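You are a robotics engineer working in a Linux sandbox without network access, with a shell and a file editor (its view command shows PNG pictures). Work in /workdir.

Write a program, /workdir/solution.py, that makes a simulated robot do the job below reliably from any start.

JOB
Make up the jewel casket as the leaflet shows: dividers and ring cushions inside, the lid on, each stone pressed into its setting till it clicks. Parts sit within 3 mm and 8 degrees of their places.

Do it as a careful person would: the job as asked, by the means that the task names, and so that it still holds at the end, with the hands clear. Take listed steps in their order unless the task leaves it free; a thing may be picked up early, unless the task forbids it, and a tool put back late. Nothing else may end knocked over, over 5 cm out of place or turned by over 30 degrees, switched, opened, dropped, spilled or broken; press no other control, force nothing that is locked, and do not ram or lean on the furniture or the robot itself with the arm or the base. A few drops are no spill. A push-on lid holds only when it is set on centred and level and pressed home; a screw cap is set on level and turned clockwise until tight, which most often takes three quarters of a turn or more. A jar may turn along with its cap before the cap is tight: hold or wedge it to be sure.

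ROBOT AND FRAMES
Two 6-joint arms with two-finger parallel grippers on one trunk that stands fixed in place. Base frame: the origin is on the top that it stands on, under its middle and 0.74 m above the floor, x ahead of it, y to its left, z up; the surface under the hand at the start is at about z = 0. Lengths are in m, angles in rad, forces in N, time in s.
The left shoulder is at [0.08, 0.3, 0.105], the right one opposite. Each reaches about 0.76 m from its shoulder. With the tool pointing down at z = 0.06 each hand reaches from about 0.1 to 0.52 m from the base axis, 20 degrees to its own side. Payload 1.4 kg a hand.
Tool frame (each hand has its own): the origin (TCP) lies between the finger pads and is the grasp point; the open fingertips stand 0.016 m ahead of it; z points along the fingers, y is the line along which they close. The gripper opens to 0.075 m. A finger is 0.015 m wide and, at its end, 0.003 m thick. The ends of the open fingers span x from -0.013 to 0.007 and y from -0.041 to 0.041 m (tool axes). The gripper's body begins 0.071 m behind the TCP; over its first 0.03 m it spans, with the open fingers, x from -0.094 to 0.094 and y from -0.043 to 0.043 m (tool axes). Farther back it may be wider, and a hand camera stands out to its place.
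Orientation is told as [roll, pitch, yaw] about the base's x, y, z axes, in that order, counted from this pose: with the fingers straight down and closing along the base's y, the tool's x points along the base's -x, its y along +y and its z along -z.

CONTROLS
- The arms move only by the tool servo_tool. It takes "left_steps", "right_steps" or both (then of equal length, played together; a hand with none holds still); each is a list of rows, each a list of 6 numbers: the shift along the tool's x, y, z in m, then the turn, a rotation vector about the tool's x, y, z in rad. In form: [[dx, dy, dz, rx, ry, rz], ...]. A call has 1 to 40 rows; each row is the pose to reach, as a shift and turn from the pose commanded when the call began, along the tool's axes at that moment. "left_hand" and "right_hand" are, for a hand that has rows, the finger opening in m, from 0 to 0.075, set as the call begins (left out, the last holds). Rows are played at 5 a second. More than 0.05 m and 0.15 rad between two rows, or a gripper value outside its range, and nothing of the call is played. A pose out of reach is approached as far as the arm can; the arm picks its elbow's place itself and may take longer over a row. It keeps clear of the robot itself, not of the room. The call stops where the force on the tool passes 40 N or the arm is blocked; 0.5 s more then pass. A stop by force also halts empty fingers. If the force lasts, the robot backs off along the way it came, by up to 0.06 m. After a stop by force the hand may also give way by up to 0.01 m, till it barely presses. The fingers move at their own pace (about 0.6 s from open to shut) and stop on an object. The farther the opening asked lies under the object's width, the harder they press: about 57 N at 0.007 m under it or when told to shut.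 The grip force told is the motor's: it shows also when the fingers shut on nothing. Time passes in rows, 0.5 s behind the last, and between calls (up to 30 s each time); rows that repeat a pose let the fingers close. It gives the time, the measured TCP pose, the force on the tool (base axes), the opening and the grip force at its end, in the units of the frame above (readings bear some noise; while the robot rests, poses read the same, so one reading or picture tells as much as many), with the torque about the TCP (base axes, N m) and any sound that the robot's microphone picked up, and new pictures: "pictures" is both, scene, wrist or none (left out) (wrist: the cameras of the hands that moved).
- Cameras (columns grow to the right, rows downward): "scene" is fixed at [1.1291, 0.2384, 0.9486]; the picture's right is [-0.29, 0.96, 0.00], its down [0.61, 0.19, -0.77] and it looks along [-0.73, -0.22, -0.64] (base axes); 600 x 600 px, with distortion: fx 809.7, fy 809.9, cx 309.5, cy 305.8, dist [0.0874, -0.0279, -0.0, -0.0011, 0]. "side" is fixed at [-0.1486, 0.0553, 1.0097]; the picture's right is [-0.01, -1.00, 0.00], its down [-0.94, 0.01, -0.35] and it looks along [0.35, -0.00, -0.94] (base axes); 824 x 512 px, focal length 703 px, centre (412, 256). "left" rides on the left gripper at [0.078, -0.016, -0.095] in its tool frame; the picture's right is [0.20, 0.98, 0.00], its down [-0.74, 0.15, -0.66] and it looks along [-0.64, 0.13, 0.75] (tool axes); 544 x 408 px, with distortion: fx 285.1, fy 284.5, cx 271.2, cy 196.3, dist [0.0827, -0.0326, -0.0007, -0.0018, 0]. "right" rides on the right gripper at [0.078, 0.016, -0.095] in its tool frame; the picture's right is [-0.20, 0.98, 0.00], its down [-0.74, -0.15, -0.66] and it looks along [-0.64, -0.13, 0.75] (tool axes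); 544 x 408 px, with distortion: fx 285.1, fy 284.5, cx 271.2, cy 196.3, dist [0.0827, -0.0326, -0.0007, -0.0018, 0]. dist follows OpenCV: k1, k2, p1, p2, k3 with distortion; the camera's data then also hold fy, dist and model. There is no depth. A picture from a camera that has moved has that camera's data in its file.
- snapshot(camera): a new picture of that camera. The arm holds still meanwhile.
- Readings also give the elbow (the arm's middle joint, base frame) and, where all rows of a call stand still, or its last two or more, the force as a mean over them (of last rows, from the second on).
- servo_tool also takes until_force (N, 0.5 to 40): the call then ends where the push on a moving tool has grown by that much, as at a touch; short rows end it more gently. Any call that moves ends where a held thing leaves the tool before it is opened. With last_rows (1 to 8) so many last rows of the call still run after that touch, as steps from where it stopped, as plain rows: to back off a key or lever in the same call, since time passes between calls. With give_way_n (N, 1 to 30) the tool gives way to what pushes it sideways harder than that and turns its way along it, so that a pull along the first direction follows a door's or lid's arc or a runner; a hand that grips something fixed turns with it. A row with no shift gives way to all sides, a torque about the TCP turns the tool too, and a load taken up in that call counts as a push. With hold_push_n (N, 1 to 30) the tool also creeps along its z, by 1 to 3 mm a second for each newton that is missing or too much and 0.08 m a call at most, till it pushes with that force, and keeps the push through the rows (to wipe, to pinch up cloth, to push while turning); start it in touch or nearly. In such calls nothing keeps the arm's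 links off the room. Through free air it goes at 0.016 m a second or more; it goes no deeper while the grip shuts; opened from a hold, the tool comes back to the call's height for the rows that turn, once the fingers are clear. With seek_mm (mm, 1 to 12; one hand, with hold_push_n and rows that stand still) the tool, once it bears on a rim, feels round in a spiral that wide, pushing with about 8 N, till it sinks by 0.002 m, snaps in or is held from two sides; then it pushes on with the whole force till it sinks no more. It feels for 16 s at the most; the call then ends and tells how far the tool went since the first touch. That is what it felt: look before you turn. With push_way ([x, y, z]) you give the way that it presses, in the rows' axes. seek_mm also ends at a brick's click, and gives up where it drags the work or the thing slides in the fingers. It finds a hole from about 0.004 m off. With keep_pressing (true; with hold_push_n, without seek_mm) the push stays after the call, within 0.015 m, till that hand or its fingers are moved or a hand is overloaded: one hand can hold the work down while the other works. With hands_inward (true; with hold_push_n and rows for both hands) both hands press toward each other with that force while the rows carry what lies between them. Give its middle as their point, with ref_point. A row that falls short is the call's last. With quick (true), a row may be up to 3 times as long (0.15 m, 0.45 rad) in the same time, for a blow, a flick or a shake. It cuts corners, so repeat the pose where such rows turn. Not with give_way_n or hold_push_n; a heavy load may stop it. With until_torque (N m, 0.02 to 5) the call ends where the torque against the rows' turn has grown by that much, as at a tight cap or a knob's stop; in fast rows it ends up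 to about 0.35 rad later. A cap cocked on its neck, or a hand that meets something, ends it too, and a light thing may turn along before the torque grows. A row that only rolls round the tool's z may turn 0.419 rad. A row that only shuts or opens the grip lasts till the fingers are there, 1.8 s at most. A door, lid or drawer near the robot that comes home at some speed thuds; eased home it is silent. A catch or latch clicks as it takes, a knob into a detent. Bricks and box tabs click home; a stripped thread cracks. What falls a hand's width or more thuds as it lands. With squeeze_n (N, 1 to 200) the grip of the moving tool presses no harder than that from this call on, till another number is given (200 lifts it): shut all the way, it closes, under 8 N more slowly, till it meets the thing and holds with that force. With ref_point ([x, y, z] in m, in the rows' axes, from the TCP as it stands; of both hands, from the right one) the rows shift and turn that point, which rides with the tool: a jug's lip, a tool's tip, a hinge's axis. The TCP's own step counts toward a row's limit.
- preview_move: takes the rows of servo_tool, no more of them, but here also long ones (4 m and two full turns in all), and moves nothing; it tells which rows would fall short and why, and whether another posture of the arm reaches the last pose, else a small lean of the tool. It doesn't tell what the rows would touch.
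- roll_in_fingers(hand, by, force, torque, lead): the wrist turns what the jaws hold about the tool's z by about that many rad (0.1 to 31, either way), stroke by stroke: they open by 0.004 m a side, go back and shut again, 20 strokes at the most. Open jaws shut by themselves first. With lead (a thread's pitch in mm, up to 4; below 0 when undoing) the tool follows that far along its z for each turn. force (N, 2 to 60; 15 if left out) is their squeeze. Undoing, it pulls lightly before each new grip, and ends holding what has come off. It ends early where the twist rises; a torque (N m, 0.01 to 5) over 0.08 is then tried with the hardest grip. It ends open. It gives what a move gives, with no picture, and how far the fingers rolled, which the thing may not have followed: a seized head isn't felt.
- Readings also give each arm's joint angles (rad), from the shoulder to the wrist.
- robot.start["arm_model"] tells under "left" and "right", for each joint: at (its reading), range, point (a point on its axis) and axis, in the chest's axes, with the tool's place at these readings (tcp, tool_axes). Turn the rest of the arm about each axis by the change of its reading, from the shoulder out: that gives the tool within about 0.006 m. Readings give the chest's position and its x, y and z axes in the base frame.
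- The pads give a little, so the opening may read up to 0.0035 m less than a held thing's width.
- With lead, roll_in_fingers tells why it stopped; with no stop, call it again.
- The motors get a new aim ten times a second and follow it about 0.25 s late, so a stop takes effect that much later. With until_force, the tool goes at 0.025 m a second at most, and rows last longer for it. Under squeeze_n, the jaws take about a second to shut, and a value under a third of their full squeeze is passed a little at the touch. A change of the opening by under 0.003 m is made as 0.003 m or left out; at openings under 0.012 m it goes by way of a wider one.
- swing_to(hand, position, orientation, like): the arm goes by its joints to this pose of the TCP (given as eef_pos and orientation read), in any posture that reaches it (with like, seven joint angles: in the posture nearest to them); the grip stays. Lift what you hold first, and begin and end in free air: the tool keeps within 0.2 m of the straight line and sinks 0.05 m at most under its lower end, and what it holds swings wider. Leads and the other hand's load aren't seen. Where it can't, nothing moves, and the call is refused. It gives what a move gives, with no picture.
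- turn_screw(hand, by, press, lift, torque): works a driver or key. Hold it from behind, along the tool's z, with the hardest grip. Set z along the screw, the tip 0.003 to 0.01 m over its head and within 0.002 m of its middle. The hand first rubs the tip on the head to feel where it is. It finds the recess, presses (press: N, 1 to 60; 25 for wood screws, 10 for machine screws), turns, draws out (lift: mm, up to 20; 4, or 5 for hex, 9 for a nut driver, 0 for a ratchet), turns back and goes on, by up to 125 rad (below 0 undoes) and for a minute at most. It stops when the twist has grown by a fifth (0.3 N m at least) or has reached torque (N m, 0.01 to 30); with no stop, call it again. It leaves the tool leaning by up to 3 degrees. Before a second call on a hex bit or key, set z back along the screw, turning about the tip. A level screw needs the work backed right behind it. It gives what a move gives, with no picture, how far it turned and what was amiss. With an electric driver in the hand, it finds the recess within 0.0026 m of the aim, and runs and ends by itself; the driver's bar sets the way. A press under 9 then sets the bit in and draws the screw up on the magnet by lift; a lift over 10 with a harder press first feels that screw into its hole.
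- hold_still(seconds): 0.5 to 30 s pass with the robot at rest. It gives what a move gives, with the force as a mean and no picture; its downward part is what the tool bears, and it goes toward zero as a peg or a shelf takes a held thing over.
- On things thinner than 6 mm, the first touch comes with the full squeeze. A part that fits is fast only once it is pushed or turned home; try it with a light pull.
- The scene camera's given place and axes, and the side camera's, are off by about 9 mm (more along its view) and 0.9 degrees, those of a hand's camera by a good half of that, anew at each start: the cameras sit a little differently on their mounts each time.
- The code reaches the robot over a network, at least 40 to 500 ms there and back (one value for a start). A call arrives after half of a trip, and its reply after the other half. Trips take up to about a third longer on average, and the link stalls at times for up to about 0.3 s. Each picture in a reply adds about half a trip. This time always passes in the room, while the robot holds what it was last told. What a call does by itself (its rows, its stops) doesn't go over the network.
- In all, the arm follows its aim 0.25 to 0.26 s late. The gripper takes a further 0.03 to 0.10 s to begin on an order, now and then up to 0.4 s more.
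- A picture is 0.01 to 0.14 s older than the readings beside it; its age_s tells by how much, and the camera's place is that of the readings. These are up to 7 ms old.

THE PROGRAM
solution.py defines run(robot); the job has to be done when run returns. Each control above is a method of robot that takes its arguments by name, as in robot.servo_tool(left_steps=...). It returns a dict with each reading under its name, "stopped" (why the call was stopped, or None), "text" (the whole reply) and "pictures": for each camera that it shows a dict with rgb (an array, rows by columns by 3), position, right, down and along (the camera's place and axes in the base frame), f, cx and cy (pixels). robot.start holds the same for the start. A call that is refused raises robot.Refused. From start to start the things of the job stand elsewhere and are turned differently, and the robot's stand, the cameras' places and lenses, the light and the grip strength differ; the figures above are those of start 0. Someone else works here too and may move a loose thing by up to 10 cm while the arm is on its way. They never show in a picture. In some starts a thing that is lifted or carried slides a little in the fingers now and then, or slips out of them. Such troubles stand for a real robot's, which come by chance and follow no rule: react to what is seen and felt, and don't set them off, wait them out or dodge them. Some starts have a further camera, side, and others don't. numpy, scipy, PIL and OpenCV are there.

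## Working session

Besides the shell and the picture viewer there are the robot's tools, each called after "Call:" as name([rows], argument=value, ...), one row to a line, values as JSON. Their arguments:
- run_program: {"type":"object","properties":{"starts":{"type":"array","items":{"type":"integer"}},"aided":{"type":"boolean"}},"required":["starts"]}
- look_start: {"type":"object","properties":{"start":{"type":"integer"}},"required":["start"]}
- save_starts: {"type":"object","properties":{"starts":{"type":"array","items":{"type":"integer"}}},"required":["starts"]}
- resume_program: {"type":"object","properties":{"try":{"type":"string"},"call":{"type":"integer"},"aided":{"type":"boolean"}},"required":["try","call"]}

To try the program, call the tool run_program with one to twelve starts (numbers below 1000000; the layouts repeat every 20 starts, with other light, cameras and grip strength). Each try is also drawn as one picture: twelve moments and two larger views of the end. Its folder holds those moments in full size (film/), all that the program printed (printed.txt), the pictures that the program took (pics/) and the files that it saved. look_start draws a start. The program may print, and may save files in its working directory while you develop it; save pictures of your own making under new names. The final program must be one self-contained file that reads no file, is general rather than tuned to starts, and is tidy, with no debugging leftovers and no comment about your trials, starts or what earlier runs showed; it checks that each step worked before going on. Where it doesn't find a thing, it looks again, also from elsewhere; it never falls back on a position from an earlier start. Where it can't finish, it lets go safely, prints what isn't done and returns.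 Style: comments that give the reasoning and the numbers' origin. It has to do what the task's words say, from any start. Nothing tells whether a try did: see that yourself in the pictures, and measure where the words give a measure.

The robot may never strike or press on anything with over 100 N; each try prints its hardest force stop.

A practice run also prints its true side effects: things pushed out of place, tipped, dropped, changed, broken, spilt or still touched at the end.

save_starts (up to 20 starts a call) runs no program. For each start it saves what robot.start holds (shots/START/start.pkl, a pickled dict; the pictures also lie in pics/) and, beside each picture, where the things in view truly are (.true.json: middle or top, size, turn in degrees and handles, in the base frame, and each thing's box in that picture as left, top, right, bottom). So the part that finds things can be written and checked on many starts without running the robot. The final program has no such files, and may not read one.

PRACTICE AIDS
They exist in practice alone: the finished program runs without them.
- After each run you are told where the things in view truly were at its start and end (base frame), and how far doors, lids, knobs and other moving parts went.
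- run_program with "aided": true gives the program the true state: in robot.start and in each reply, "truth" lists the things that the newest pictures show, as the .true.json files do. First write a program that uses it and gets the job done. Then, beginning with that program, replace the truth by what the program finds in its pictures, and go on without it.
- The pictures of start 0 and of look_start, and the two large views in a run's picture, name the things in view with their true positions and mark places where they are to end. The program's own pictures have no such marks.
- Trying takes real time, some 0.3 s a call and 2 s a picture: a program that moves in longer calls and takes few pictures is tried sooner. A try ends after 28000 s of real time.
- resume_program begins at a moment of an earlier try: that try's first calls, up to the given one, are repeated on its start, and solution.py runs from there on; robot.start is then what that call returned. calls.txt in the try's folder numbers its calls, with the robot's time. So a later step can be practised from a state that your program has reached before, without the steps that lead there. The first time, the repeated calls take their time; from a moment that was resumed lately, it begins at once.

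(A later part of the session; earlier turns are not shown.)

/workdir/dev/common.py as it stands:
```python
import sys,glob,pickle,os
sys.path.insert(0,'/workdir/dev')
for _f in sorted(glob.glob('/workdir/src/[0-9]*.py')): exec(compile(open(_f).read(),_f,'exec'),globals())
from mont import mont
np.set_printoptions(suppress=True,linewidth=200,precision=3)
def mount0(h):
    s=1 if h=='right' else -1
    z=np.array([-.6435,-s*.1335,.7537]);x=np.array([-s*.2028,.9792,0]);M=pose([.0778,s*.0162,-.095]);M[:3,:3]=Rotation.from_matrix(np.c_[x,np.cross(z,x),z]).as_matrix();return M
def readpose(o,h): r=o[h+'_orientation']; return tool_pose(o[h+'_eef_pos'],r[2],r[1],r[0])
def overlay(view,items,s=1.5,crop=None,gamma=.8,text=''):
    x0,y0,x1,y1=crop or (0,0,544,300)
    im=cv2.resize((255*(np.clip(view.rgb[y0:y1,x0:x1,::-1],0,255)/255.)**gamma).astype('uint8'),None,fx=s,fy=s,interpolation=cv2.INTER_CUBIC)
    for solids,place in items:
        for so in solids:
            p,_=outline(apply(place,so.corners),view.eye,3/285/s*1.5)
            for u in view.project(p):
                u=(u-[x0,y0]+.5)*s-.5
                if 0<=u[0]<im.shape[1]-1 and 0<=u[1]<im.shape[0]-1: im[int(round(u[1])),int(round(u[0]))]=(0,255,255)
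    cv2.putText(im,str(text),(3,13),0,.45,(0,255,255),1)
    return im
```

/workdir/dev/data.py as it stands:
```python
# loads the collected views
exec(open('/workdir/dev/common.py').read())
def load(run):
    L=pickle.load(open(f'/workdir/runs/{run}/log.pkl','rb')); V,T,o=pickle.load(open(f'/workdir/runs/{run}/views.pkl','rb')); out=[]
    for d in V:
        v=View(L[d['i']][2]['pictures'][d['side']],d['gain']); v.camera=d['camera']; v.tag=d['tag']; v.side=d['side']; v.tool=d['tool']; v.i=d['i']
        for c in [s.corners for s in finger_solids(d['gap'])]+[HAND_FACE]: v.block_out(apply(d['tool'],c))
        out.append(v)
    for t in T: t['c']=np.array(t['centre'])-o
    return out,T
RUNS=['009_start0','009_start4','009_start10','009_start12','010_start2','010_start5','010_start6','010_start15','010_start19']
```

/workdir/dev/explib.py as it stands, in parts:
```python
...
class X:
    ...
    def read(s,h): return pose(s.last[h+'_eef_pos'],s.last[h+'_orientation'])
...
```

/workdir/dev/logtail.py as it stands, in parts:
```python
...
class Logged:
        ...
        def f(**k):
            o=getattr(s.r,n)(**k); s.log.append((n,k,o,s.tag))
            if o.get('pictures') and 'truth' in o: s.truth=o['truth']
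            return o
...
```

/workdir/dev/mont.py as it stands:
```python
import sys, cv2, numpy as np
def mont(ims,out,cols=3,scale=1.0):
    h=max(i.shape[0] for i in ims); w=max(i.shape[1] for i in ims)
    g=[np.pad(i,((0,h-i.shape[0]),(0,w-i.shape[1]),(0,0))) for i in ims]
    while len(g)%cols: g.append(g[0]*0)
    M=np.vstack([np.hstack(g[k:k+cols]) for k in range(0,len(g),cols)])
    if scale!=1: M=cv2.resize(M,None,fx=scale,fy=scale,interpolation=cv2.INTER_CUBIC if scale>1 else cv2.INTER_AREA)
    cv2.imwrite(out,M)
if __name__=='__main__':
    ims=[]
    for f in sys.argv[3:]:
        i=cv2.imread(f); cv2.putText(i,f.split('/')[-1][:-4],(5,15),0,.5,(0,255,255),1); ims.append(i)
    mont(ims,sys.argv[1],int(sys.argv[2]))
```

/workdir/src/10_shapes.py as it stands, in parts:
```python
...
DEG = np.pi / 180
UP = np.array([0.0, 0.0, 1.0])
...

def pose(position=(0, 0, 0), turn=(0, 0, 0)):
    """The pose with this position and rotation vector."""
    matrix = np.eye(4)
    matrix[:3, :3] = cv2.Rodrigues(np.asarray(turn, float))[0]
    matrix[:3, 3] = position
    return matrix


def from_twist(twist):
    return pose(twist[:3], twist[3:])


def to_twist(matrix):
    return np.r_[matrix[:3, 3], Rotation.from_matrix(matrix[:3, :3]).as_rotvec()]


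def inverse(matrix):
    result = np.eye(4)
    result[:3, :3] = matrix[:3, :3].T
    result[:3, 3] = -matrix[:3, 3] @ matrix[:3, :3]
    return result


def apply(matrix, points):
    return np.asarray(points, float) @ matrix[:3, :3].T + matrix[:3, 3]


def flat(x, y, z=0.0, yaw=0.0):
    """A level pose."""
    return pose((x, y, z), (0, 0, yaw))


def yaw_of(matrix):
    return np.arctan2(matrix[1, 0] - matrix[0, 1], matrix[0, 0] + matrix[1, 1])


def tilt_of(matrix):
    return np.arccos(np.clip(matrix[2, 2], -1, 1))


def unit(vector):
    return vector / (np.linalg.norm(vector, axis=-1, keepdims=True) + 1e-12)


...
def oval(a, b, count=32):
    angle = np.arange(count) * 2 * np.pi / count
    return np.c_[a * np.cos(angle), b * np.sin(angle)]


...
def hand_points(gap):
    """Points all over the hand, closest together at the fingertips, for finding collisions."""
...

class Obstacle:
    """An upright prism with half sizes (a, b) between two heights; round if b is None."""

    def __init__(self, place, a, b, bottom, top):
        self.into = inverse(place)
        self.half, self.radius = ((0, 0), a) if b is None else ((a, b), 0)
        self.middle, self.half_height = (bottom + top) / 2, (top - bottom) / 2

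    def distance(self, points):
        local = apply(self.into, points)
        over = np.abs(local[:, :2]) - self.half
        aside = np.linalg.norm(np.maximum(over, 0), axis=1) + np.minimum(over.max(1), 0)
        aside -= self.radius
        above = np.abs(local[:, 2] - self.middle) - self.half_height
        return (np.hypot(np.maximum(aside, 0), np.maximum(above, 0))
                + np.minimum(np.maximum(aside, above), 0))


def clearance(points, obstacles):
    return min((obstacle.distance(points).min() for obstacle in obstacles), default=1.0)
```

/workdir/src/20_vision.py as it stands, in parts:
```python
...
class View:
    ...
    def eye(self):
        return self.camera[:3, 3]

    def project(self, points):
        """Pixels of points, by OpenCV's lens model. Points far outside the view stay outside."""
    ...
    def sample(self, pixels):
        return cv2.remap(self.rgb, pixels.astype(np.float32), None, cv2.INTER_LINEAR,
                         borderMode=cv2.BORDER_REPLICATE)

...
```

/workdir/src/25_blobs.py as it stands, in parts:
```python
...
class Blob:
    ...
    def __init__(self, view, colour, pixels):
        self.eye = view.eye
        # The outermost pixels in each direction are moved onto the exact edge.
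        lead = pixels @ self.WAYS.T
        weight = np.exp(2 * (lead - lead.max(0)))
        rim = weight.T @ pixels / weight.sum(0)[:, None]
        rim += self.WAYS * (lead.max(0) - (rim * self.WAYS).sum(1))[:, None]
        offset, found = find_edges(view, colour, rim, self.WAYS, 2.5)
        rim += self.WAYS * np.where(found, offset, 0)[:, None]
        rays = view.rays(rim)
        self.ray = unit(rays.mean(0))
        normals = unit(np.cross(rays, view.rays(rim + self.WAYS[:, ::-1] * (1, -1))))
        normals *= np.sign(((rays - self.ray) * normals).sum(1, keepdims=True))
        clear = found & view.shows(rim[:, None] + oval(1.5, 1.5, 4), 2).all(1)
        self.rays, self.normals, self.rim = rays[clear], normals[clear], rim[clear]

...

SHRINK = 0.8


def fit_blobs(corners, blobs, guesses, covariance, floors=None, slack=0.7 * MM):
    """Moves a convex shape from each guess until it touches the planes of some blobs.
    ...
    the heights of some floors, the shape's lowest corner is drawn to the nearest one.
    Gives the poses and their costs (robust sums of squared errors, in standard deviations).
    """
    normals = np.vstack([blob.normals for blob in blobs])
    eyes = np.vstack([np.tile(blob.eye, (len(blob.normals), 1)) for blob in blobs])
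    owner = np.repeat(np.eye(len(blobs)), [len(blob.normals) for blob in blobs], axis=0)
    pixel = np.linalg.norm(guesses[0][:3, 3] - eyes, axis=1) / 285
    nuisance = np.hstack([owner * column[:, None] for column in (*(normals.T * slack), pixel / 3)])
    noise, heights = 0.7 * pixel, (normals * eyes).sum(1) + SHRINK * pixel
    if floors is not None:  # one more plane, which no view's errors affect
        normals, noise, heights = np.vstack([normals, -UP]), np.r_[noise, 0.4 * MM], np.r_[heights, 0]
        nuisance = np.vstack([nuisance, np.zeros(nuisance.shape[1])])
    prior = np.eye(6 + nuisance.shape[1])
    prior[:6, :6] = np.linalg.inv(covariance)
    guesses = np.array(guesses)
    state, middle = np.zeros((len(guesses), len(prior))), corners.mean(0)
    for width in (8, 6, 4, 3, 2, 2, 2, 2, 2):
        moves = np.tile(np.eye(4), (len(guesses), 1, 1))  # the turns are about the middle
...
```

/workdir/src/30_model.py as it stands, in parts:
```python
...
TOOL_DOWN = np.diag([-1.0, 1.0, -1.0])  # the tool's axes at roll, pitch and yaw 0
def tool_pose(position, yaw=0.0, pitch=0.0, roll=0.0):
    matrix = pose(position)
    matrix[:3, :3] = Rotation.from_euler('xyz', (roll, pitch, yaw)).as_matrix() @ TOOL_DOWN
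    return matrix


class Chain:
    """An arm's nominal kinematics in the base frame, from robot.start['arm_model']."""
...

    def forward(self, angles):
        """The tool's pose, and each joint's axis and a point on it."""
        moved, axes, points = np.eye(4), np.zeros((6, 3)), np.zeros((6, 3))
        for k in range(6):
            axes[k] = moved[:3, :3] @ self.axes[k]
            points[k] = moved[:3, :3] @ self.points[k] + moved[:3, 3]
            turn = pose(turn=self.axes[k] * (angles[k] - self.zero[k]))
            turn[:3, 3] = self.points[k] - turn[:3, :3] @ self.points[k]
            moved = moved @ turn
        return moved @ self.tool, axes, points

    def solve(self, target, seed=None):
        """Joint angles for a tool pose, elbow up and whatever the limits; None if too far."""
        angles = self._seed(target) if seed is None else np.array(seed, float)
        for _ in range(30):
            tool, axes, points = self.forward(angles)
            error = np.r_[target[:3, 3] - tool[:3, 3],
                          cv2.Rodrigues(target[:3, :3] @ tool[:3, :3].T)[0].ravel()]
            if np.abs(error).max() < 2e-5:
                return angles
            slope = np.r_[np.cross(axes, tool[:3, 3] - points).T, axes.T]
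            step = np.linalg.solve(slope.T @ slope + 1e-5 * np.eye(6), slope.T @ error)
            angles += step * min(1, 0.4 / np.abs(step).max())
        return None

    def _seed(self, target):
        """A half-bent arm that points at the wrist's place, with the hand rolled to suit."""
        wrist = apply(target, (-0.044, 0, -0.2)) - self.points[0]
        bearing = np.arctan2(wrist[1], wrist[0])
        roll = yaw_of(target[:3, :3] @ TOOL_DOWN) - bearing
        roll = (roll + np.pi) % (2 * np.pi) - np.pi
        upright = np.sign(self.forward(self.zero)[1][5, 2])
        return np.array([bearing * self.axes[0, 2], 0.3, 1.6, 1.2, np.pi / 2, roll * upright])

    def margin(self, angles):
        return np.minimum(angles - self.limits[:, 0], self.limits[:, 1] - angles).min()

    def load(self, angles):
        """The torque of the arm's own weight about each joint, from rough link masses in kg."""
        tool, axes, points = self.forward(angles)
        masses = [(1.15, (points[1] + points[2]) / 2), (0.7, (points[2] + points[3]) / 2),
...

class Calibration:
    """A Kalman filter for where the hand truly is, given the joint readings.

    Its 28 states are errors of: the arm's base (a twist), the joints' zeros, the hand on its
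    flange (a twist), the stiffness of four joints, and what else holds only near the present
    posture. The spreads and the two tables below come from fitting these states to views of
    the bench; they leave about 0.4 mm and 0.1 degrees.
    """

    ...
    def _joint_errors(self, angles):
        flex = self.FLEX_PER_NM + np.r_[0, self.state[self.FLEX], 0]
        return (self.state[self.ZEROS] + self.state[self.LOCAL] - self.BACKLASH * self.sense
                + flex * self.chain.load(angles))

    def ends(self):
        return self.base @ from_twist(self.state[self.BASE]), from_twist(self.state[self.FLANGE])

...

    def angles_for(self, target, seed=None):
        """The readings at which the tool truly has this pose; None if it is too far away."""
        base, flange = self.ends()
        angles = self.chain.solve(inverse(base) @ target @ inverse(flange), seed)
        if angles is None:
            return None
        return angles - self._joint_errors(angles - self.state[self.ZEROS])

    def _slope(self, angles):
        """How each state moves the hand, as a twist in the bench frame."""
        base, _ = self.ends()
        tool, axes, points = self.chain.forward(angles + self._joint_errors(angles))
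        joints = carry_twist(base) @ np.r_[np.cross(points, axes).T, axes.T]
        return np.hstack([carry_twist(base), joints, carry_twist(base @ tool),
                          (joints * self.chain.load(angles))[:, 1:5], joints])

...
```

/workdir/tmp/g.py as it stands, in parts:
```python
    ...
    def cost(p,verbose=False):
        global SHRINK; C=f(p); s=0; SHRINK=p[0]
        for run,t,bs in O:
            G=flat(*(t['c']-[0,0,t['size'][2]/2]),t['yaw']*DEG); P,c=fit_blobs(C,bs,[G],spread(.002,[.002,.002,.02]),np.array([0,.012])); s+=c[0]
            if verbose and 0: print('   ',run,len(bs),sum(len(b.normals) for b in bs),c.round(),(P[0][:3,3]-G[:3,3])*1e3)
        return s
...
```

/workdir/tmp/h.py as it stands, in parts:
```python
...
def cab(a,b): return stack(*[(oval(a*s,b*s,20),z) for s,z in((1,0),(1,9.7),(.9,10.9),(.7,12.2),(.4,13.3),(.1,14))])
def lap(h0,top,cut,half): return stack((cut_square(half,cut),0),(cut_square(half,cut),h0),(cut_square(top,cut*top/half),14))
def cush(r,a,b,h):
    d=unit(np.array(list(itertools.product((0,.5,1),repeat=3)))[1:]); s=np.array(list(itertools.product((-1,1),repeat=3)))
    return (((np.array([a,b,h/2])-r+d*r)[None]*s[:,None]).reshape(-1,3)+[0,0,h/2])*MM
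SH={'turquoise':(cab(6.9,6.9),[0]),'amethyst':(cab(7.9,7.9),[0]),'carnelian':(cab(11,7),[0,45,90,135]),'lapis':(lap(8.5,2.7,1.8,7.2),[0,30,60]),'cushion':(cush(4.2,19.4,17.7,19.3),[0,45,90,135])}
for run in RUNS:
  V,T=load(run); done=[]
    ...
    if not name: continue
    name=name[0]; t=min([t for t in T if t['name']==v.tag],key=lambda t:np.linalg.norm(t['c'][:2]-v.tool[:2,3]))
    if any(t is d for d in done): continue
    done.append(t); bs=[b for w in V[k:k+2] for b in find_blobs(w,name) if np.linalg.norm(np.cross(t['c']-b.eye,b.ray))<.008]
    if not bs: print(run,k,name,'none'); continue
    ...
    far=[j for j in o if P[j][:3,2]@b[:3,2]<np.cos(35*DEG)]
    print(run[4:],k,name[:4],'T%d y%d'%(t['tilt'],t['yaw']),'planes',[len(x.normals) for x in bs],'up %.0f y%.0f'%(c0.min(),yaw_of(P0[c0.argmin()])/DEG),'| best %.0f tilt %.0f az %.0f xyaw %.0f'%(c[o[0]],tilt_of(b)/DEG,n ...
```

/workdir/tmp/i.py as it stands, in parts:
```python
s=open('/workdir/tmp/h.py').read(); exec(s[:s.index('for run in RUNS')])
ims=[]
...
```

View /workdir/tmp/m.png

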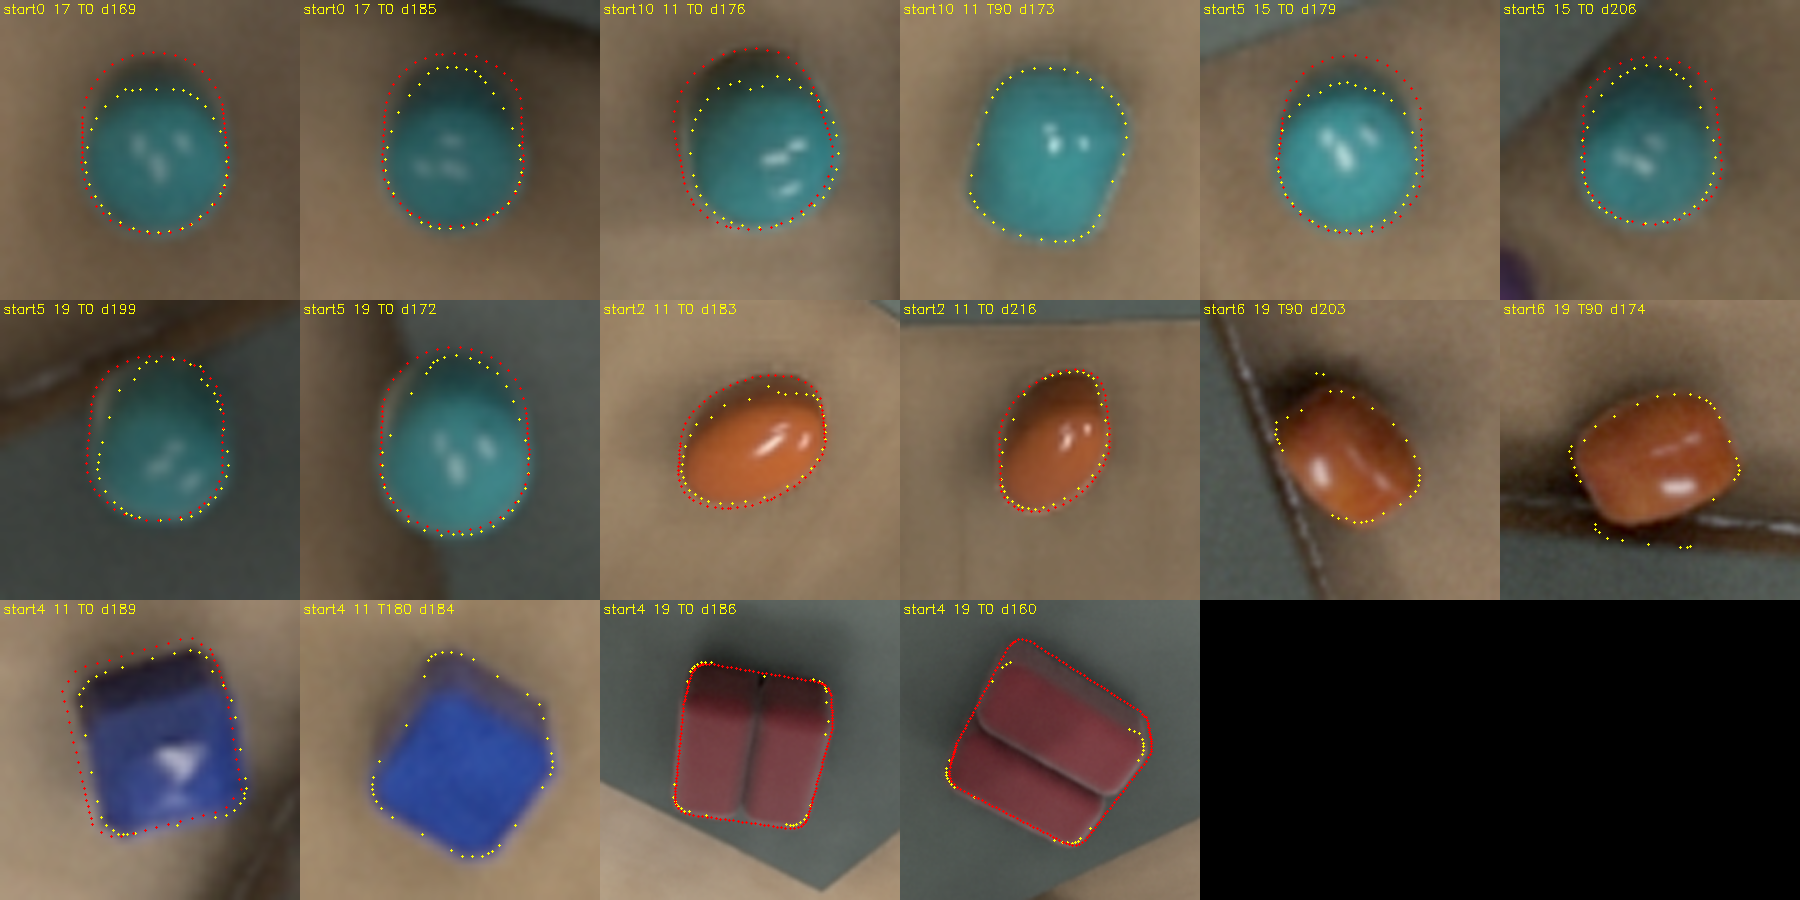

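```bash
cd /workdir; python3 - <<'EOF'
s=open('/workdir/src/25_blobs.py').read()
s=s.replace("SHRINK = 0.8\n\n\n","")
s=s.replace("""    noise, heights = 0.7 * pixel, (normals * eyes).sum(1) + SHRINK * pixel
""","""    # Glossy rims mirror what is behind them, so patches come out small: by half a pixel on top,
    # and by more, and less evenly, on the underside.
    under = np.clip(0.3 - 2 * normals[:, 2], 0, 1)
    noise = (0.5 + 0.7 * under) * pixel
    heights = (normals * eyes).sum(1) + (0.5 + 0.6 * under) * pixel
""").replace("        self.eye = view.eye\n","        self.view, self.eye = view, view.eye\n")
open('/workdir/src/25_blobs.py','w').write(s)
s=open('/workdir/tmp/g.py').read().replace("global SHRINK; C=f(p); s=0; SHRINK=p[0]","C=f(p); s=0")
a=s.index("SH={"); b=s.index("OBS={")
s=s[:a]+"""SH={'turquoise':(lambda p:cab(p[0],p[0],p[1],p[2]),[7,9.5,1.6]),'amethyst':(lambda p:cab(p[0],p[0],p[1],p[2]),[8,9.5,1.6]),'carnelian':(lambda p:cab(p[0],p[3],p[1],p[2]),[11,9.5,1.6,7]),'lapis':(lambda p:lap(*p),[9,3,1.5,7]),'cushion':(lambda p:cush(*p),[4,19.4,17.7,19.3])}
"""+s[b:]
open('/workdir/tmp/g.py','w').write(s)
s=open('/workdir/tmp/h.py').read()
s=s.replace("for run in RUNS:","""def rough(C,P,bs):
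    pts=np.vstack([np.c_[oval(*(C[:,:2].max(0)*k),12),np.zeros(12)] for k in(.2,.45,.7)]); out=[]
    for b in bs:
        c=-unit(b.eye-P[:3,3])@P[:3,2]
        if c>.35: g=b.view.sample(b.view.project(apply(P,pts))[None])[0].sum(1); out.append((round(float(c),1),round(float(g.std()/g.mean()),3)))
    return out
for run in RUNS:""",1).replace("'%.1fs'%(time.time()-t0),","rough(C,b,bs),rough(C,P[far[0]],bs) if far else '',").replace("'planes',[len(x.normals) for x in bs],","").replace(",((apply(b,mid)-t['c'])*1e3).round(1)","").replace("az %.0f xyaw %.0f'%(c[o[0]],tilt_of(b)/DEG,np.arctan2(b[1,2],b[0,2])/DEG,np.arctan2(b[1,0],b[0,0])/DEG)","'%(c[o[0]],tilt_of(b)/DEG)").replace("    name=name[0];","    name=name[0]\n    if name=='cushion' and run!='009_start0': continue\n   ")
open('/workdir/tmp/h.py','w').write(s)
EOF
python3 tmp/g.py; python3 tmp/h.py
```

```text
turquoise 14 492.6905757191695 [6.833 9.621 1.572] 480.0479755281555
amethyst 6 234.4623307460659 [7.942 9.603 1.678] 231.25970096640162
carnelian 5 138.51912438456836 [10.987  9.232  1.681  6.878] 133.14304624457958
lapis 14 305.3761620707928 [8.825 3.137 1.851 7.079] 267.09603602127464
cushion 10 461.9479070985942 [ 4.071 19.199 17.543 19.608] 442.1745022066466
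start0 11 turq T0 y124 up 8 y4 | best 12 tilt 2  | other 20 tilt 179 [] [(0.8, 0.15), (0.7, 0.108)] 
start0 13 lapi T0 y-131 up 7 y49 | best 11 tilt 2  | other 24 tilt 179 [] [(0.8, 0.315), (0.9, 0.346)] 
start0 17 turq T0 y-2 up 39 y-0 | best 31 tilt 15  | other 33 tilt 166 [] [(1.0, 0.132), (0.9, 0.12)] 
start0 19 cush T0 y162 up 19 y-19 | best 18 tilt 1  | other 145 tilt 43 [] [] 
start0 21 cush T0 y5 up 20 y5 | best 18 tilt 2  | other 189 tilt 39 [] [] 
start4 11 lapi T0 y124 up 30 y34 | best 37 tilt 6  | other 45 tilt 176 [] [(0.8, 0.306), (1.0, 0.263)] 
start4 12 lapi T180 y5 up 36 y5 | best 24 tilt 177  | other 40 tilt 13 [(0.9, 0.044), (0.9, 0.058)] [] <<<
start4 13 carn T90 y-69 up 109 y107 | best 31 tilt 87  | other 51 tilt 94 [] [(0.6, 0.17), (0.4, 0.125)] <<<
start4 17 turq T0 y-113 up 12 y-0 | best 16 tilt 1  | other 20 tilt 179 [] [(0.8, 0.166), (0.9, 0.18)] 
start10 11 turq T0 y-132 up 51 y2 | best 41 tilt 17  | other 42 tilt 163 [] [(0.7, 0.129), (1.0, 0.17)] 
start10 12 turq T90 y180 up 86 y0 | best 6 tilt 80  | other 42 tilt 37 [] [] <<<
start10 13 carn T0 y-143 up 22 y37 | best 24 tilt 5  | other 31 tilt 174 [] [(0.8, 0.194), (0.9, 0.214)] 
start10 19 lapi T0 y-135 up 8 y45 | best 12 tilt 2  | other 24 tilt 179 [] [(0.8, 0.378), (0.9, 0.406)] 
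start10 21 turq T0 y140 up 15 y-2 | best 19 tilt 2  | other 23 tilt 178 [] [(0.8, 0.139), (0.9, 0.185)] 
start10 23 lapi T0 y85 up 12 y-5 | best 16 tilt 2  | other 31 tilt 179 [] [(0.8, 0.163), (0.9, 0.365)] 
start12 11 lapi T0 y-176 up 17 y5 | best 16 tilt 6  | other 30 tilt 175 [] [(0.7, 0.122), (0.9, 0.327)] 
start12 13 carn T44 y93 up 76 y87 | best 13 tilt 40  | other 14 tilt 142 [] [(0.9, 0.166), (0.6, 0.157)] <<<
start12 15 turq T0 y-91 up 15 y-1 | best 18 tilt 3  | other 18 tilt 177 [] [(0.8, 0.155), (0.9, 0.136)] 
start12 19 turq T0 y104 up 17 y1 | best 20 tilt 179  | other 21 tilt 2 [(0.7, 0.2), (0.9, 0.179)] [] 
start2 11 carn T0 y60 up 23 y59 | best 25 tilt 168  | other 25 tilt 27 [(0.9, 0.226), (0.8, 0.214)] [] 
start2 13 turq T90 y-80 up 88 y-2 | best 8 tilt 87  | other 37 tilt 73 [(0.4, 0.178)] [] <<<
start2 17 carn T0 y149 up 13 y147 | best 17 tilt 2  | other 25 tilt 179 [] [(0.8, 0.206), (0.9, 0.269)] 
start5 13 amet T0 y-47 up 15 y3 | best 17 tilt 178  | other 17 tilt 5 [(0.8, 0.154), (0.8, 0.169)] [] 
start5 15 turq T0 y-169 up 29 y2 | best 13 tilt 19  | other 13 tilt 161 [] [(1.0, 0.233), (0.9, 0.135)] 
start5 17 turq T0 y68 up 17 y1 | best 21 tilt 2  | other 23 tilt 178 [] [(0.8, 0.143), (0.9, 0.173)] 
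start5 19 turq T0 y-163 up 23 y3 | best 26 tilt 177  | other 26 tilt 4 [(0.8, 0.111), (0.9, 0.188)] [] 
start6 11 carn T0 y52 up 15 y50 | best 17 tilt 5  | other 23 tilt 175 [] [(0.8, 0.2), (0.9, 0.187)] 
start6 13 amet T0 y-108 up 18 y-3 | best 21 tilt 3  | other 22 tilt 176 [] [(0.8, 0.222), (0.9, 0.253)] 
start6 17 lapi T0 y-90 up 15 y0 | best 19 tilt 3  | other 32 tilt 177 [] [(0.8, 0.34), (0.9, 0.351)] 
start6 19 carn T90 y-61 up 169 y120 | best 92 tilt 94  | other 105 tilt 47 [] [] <<<
start6 21 turq T0 y7 up 17 y1 | best 21 tilt 2  | other 21 tilt 177 [] [(0.8, 0.202), (0.9, 0.228)] 
start15 11 carn T90 y-28 up 167 y145 | best 9 tilt 89  | other 62 tilt 85 [(0.4, 0.167)] [] <<<
start15 13 lapi T0 y51 up 10 y51 | best 13 tilt 3  | other 19 tilt 179 [] [(0.8, 0.299), (0.9, 0.226)] 
start15 15 turq T0 y-134 up 16 y2 | best 18 tilt 4  | other 19 tilt 177 [] [(0.8, 0.135), (0.9, 0.153)] 
start15 17 amet T0 y-87 up 20 y3 | best 22 tilt 5  | other 23 tilt 174 [] [(0.8, 0.197), (0.9, 0.26)] 
start15 21 turq T0 y17 up 19 y-0 | best 21 tilt 176  | other 22 tilt 4 [(0.8, 0.189), (0.9, 0.187)] [] 
start15 23 carn T90 y120 up 148 y122 | best 25 tilt 91  | other 52 tilt 79 [(0.5, 0.174)] [] <<<
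start19 11 lapi T0 y175 up 22 y-5 | best 28 tilt 2  | other 40 tilt 179 [] [(0.8, 0.166), (0.9, 0.361)] 
start19 13 turq T132 y29 up 115 y-1 | best 8 tilt 138  | other 23 tilt 40 [(0.4, 0.114), (0.9, 0.187)] [] <<<
start19 15 amet T0 y-13 up 25 y-2 | best 26 tilt 13  | other 27 tilt 170 [] [(0.8, 0.17), (0.9, 0.253)] 
start19 19 lapi T0 y-177 up 8 y3 | best 19 tilt 8  | other 25 tilt 179 [] [(0.7, 0.268), (0.9, 0.445)] 
start19 21 turq T90 y89 up 53 y-2 | best 6 tilt 87  | other 43 tilt 174 [] [(0.7, 0.133), (0.9, 0.19)] <<<
```

```bash
cd /workdir; cp -r src tmp/src_v1; python3 - <<'EOF'
s=open('/workdir/src/10_shapes.py').read()
a=s.index("def pose("); b=s.index("def unit(")
s=s[:a]+'''def pose(position=(0, 0, 0), turn=(0, 0, 0)):
    """The pose with this position and rotation vector. Like the functions that follow, it also
    takes whole arrays of them."""
    position, turn = np.broadcast_arrays(np.asarray(position, float), np.asarray(turn, float))
    matrix = np.zeros(turn.shape[:-1] + (4, 4))
    turns = Rotation.from_rotvec(turn.reshape(-1, 3).copy()).as_matrix()
    matrix[..., :3, :3] = turns.reshape(turn.shape + (3,))
    matrix[..., :3, 3], matrix[..., 3, 3] = position, 1
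    return matrix


def from_twist(twist):
    return pose(twist[..., :3], twist[..., 3:])


def to_twist(matrix):
    shift = matrix[..., :3, 3]
    turn = Rotation.from_matrix(matrix[..., :3, :3].reshape(-1, 3, 3)).as_rotvec()
    return np.concatenate([shift, turn.reshape(shift.shape)], -1)


inverse = np.linalg.inv


def apply(matrix, points):
    shift = matrix[..., :3, 3] if np.ndim(points) == 1 else matrix[..., None, :3, 3]
    return np.asarray(points, float) @ matrix[..., :3, :3].swapaxes(-1, -2) + shift


def flat(x, y, z=0.0, yaw=0.0):
    """A level pose."""
    return pose((x, y, z), np.multiply.outer(yaw, UP))


def raised(matrix, height):
    return pose(np.multiply.outer(height, UP)) @ matrix


def yaw_of(matrix):
    return np.arctan2(matrix[..., 1, 0] - matrix[..., 0, 1], matrix[..., 0, 0] + matrix[..., 1, 1])


def tilt_of(matrix):
    return np.arccos(np.clip(matrix[..., 2, 2], -1, 1))


def length(vector):
    return np.linalg.norm(vector, axis=-1)


'''+s[b:]
s=s.replace("return vector / (np.linalg.norm(vector, axis=-1, keepdims=True) + 1e-12)","return vector / (length(vector)[..., None] + 1e-12)")
a=s.index("class Obstacle")
s=s[:a]+'''class Obstacle:
    """An upright prism with half sizes (a, b) between two heights; round if b is None."""

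    def __init__(self, place, a, b, bottom, top):
        self.into = inverse(place @ pose((0, 0, (bottom + top) / 2)))
        self.half, self.radius = ((0, 0), a) if b is None else ((a, b), 0)
        self.half_height = (top - bottom) / 2

    def distance(self, points):
        local = np.abs(apply(self.into, points))
        x, y = local[..., 0] - self.half[0], local[..., 1] - self.half[1]
        aside = corner_distance(x, y) - self.radius
        return corner_distance(aside, local[..., 2] - self.half_height)


def corner_distance(x, y):
    """The signed distance from the quarter plane where both x and y are negative."""
    return np.hypot(np.maximum(x, 0), np.maximum(y, 0)) + np.minimum(np.maximum(x, y), 0)


def clearance(places, points, obstacles, enough=0.03):
    """For each pose, how near the points that it carries come to any obstacle."""
    places = np.reshape(places, (-1, 4, 4))
    room = np.full(len(places), enough)
    # Taken in small clusters, most points are ruled out by the distance of their middle.
    cells = np.unique(np.floor(points / 0.045), axis=0, return_inverse=True)[1].ravel()
    clusters = [points[cells == cell] for cell in range(cells.max() + 1)]
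    middles = apply(places, [cluster.mean(0) for cluster in clusters])
    radii = np.array([length(cluster - cluster.mean(0)).max() for cluster in clusters])
    for obstacle in obstacles:
        near = obstacle.distance(middles) - radii < room[:, None]
        for k in np.flatnonzero(near.any(0)):
            close = near[:, k]
            distance = obstacle.distance(apply(places[close], clusters[k])).min(1)
            room[close] = np.minimum(room[close], distance)
    return room
'''
open('/workdir/src/10_shapes.py','w').write(s)

s=open('/workdir/src/30_model.py').read()
a=s.index("    def forward(self"); b=s.index("class Calibration")
s=s[:a]+'''    def forward(self, angles):
        """The tool's pose, and each joint's axis and a point on it."""
        turns = pose(self.points, (angles - self.zero)[..., None] * self.axes) @ pose(-self.points)
        for k in range(1, 6):
            turns[..., k, :, :] = turns[..., k - 1, :, :] @ turns[..., k, :, :]
        axes = (turns[..., :3, :3] @ self.axes[..., None])[..., 0]
        points = (turns[..., :3, :3] @ self.points[..., None])[..., 0] + turns[..., :3, 3]
        return turns[..., 5, :, :] @ self.tool, axes, points

    def jacobian(self, angles):
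        """The tool's pose, and how its shift and turn in the base frame follow each joint."""
        tool, axes, points = self.forward(angles)
        shifts = np.cross(axes, tool[..., None, :3, 3] - points)
        return tool, np.concatenate([shifts, axes], -1).swapaxes(-1, -2)

    def solve(self, targets, seed=None):
        """Joint angles for tool poses, elbow up and whatever the limits, and which were found."""
        shape, targets = targets.shape[:-2], targets.reshape(-1, 4, 4)
        angles = self._seed(targets) if seed is None else np.tile(seed, (len(targets), 1))
        unsolved = np.arange(len(targets))
        for _ in range(20):
            tool, slope = self.jacobian(angles[unsolved])
            error = to_twist(targets[unsolved] @ inverse(tool))
            error[:, :3] = targets[unsolved, :3, 3] - tool[:, :3, 3]
            back = slope.swapaxes(1, 2)
            step = np.linalg.solve(back @ slope + 1e-5 * np.eye(6), back @ error[..., None])[..., 0]
            angles[unsolved] += step / np.maximum(np.abs(step).max(1, keepdims=True) / 0.4, 1)
            unsolved = unsolved[np.abs(error).max(1) > 1e-4]
            if not len(unsolved):
                break
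        found = ~np.isin(np.arange(len(targets)), unsolved)
        return angles.reshape(shape + (6,)), found.reshape(shape)

    def _seed(self, targets):
        """A half-bent arm that points at the wrist's place, with the hand rolled to suit."""
        wrist = apply(targets, (-0.044, 0, -0.2)) - self.points[0]
        bearing = np.arctan2(wrist[:, 1], wrist[:, 0])
        roll = (yaw_of(targets[:, :3, :3] @ TOOL_DOWN) - bearing + np.pi) % (2 * np.pi) - np.pi
        angles = np.tile([0, 0.3, 1.6, 1.2, np.pi / 2, 0], (len(targets), 1))
        angles[:, 0] = bearing * np.sign(self.axes[0, 2])
        angles[:, 5] = roll * np.sign(self.axes[5, 2])
        return angles

    def margin(self, angles):
        return np.minimum(angles - self.limits[:, 0], self.limits[:, 1] - angles).min(-1)

    def load(self, angles):
        """The torque of the arm's own weight about each joint, from rough link masses in kg."""
        tool, axes, points = self.forward(angles)
        shoulder, elbow, pitch, yaw, roll = np.moveaxis(points, -2, 0)[1:]
        masses = [(1.15, (shoulder + elbow) / 2), (0.7, (elbow + pitch) / 2), (0.45, yaw),
                  (0.37, roll), (0.75, apply(tool, (-0.035, 0, -0.1)))]
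        torque = np.zeros(np.shape(angles))
        for link, (mass, middle) in enumerate(masses, start=2):
            moment = np.cross(middle[..., None, :] - points[..., :link, :], -9.81 * mass * UP)
            torque[..., :link] += (axes[..., :link, :] * moment).sum(-1)
        return torque


'''+s[b:]
a=s.index("    def angles_for("); b=s.index("    def _slope(")
s=s[:a]+'''    def angles_for(self, targets, seed=None):
        """The readings at which the tool truly has these poses, and how far the joints then are
        from their ends (-1 for a pose that is too far away)."""
        base, flange = self.ends()
        angles, found = self.chain.solve(inverse(base) @ targets @ inverse(flange), seed)
        angles = angles - self._joint_errors(angles - self.state[self.ZEROS])
        return angles, np.where(found, self.chain.margin(angles), -1.0)

'''+s[b:]
open('/workdir/src/30_model.py','w').write(s)
EOF
python3 - <<'EOF'
exec(open('/workdir/dev/common.py').read())
import time
st=pickle.load(open('/workdir/shots/0/start.pkl','rb')); print(st['arm_model']['right'])
c=Chain(st['arm_model']['right'],np.array(st['chest position'])); print(c.axes,c.points,c.limits)
cal=Calibration(c); T=tool_pose([.3,-.2,.05],.4)
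t=time.time(); 
for _ in range(100): q,m=cal.angles_for(T)
print(q,m,(time.time()-t)*10,'ms'); 
Ts=pose(np.random.rand(2000,3)*[.5,.6,.1]-[0,.6,0])@flat(0,0,0,np.random.rand(2000)*6.28)@tool_pose([0,0,0]); t=time.time(); q,m=cal.angles_for(Ts); print(time.time()-t,(m>0).mean(),np.abs(cal.tool(q)-Ts)[m>0].max())
t=time.time(); r=clearance(Ts,hand_points(.03),[Obstacle(flat(*np.random.rand(2)*[.5,-.6]),.01,.01,0,.02) for _ in range(25)]); print(time.time()-t,r[:10])
EOF
```

```text
{'at': [0.00646, 0.46007, 0.0, 1.26344, 1.4467, 1.56678, 0.00576], 'range': [[-2.58309, 3.01942], [-1.53589, 2.05949], [0.0, 0.0], [0.03491, 3.05433], [-1.53589, 1.53589], [0.03491, 3.10669], [-2.05949, 2.05949]], 'point': [[0.06, -0.3, -0.0409], [0.08, -0.2998, 0.0], [0.08, -0.2998, 0.0], [0.1972, -0.2991, 0.2366], [0.4485, -0.2975, 0.2586], [0.4859, -0.2972, 0.1835], [0.4454, -0.2974, 0.1494]], 'axis': [[0.0, 0.0, 1.0], [-0.0065, 1.0, 0.0], [0.0, 0.0, 0.0], [-0.0065, 1.0, 0.0], [-0.0065, 1.0, 0.0], [-0.9996, -0.0065, 0.0286], [-0.0286, 0.0039, -0.9996]], 'slides': [False, False, False, False, False, False, False], 'tcp': [0.3976, -0.2969, 0.0197], 'tool_axes': [[-0.9996, -0.0007, 0.0286], [-0.0006, 1.0, 0.0039], [-0.0286, 0.0039, -0.9996]]}
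[[ 0.     0.     1.   ]
 [-0.006  1.     0.   ]
 [-0.006  1.     0.   ]
 [-0.006  1.     0.   ]
 [-1.    -0.006  0.029]
 [-0.029  0.004 -1.   ]] [[ 0.06  -0.3    0.064]
 [ 0.08  -0.3    0.105]
 [ 0.197 -0.299  0.342]
 [ 0.449 -0.298  0.363]
 [ 0.486 -0.297  0.288]
 [ 0.446 -0.297  0.254]] [[-2.583  3.019]
 [-1.536  2.059]
 [ 0.035  3.054]
 [-1.536  1.536]
 [ 0.035  3.107]
 [-2.059  2.059]]
[ 0.396  0.157  1.944  1.028  1.571 -0.004] 0.5083827995138817 1.3818645477294922 ms
0.06525588035583496 0.679 0.00030668670322367815
0.2711524963378906 [0.03  0.03  0.03  0.03  0.013 0.011 0.015 0.03  0.025 0.03 ]
```

```bash
cd /workdir; cat > tmp/j.py <<'EOF'
exec(open('/workdir/dev/data.py').read())
ims=[]
V,T=load('010_start5')
for k in (15,16,17,18): ims.append(overlay(V[k],[],s=1.1,crop=(0,0,544,408),text=k,gamma=.55))
V,T=load('009_start4')
ims.append(overlay(V[2],[],s=2.2,crop=(140,0,412,204),text=2,gamma=.7)); ims.append(overlay(V[15],[],s=2.2,crop=(140,0,412,204),text=15,gamma=1))
mont(ims,'tmp/m.png',3)
EOF
python3 tmp/j.py
```

```text
(no output)
```

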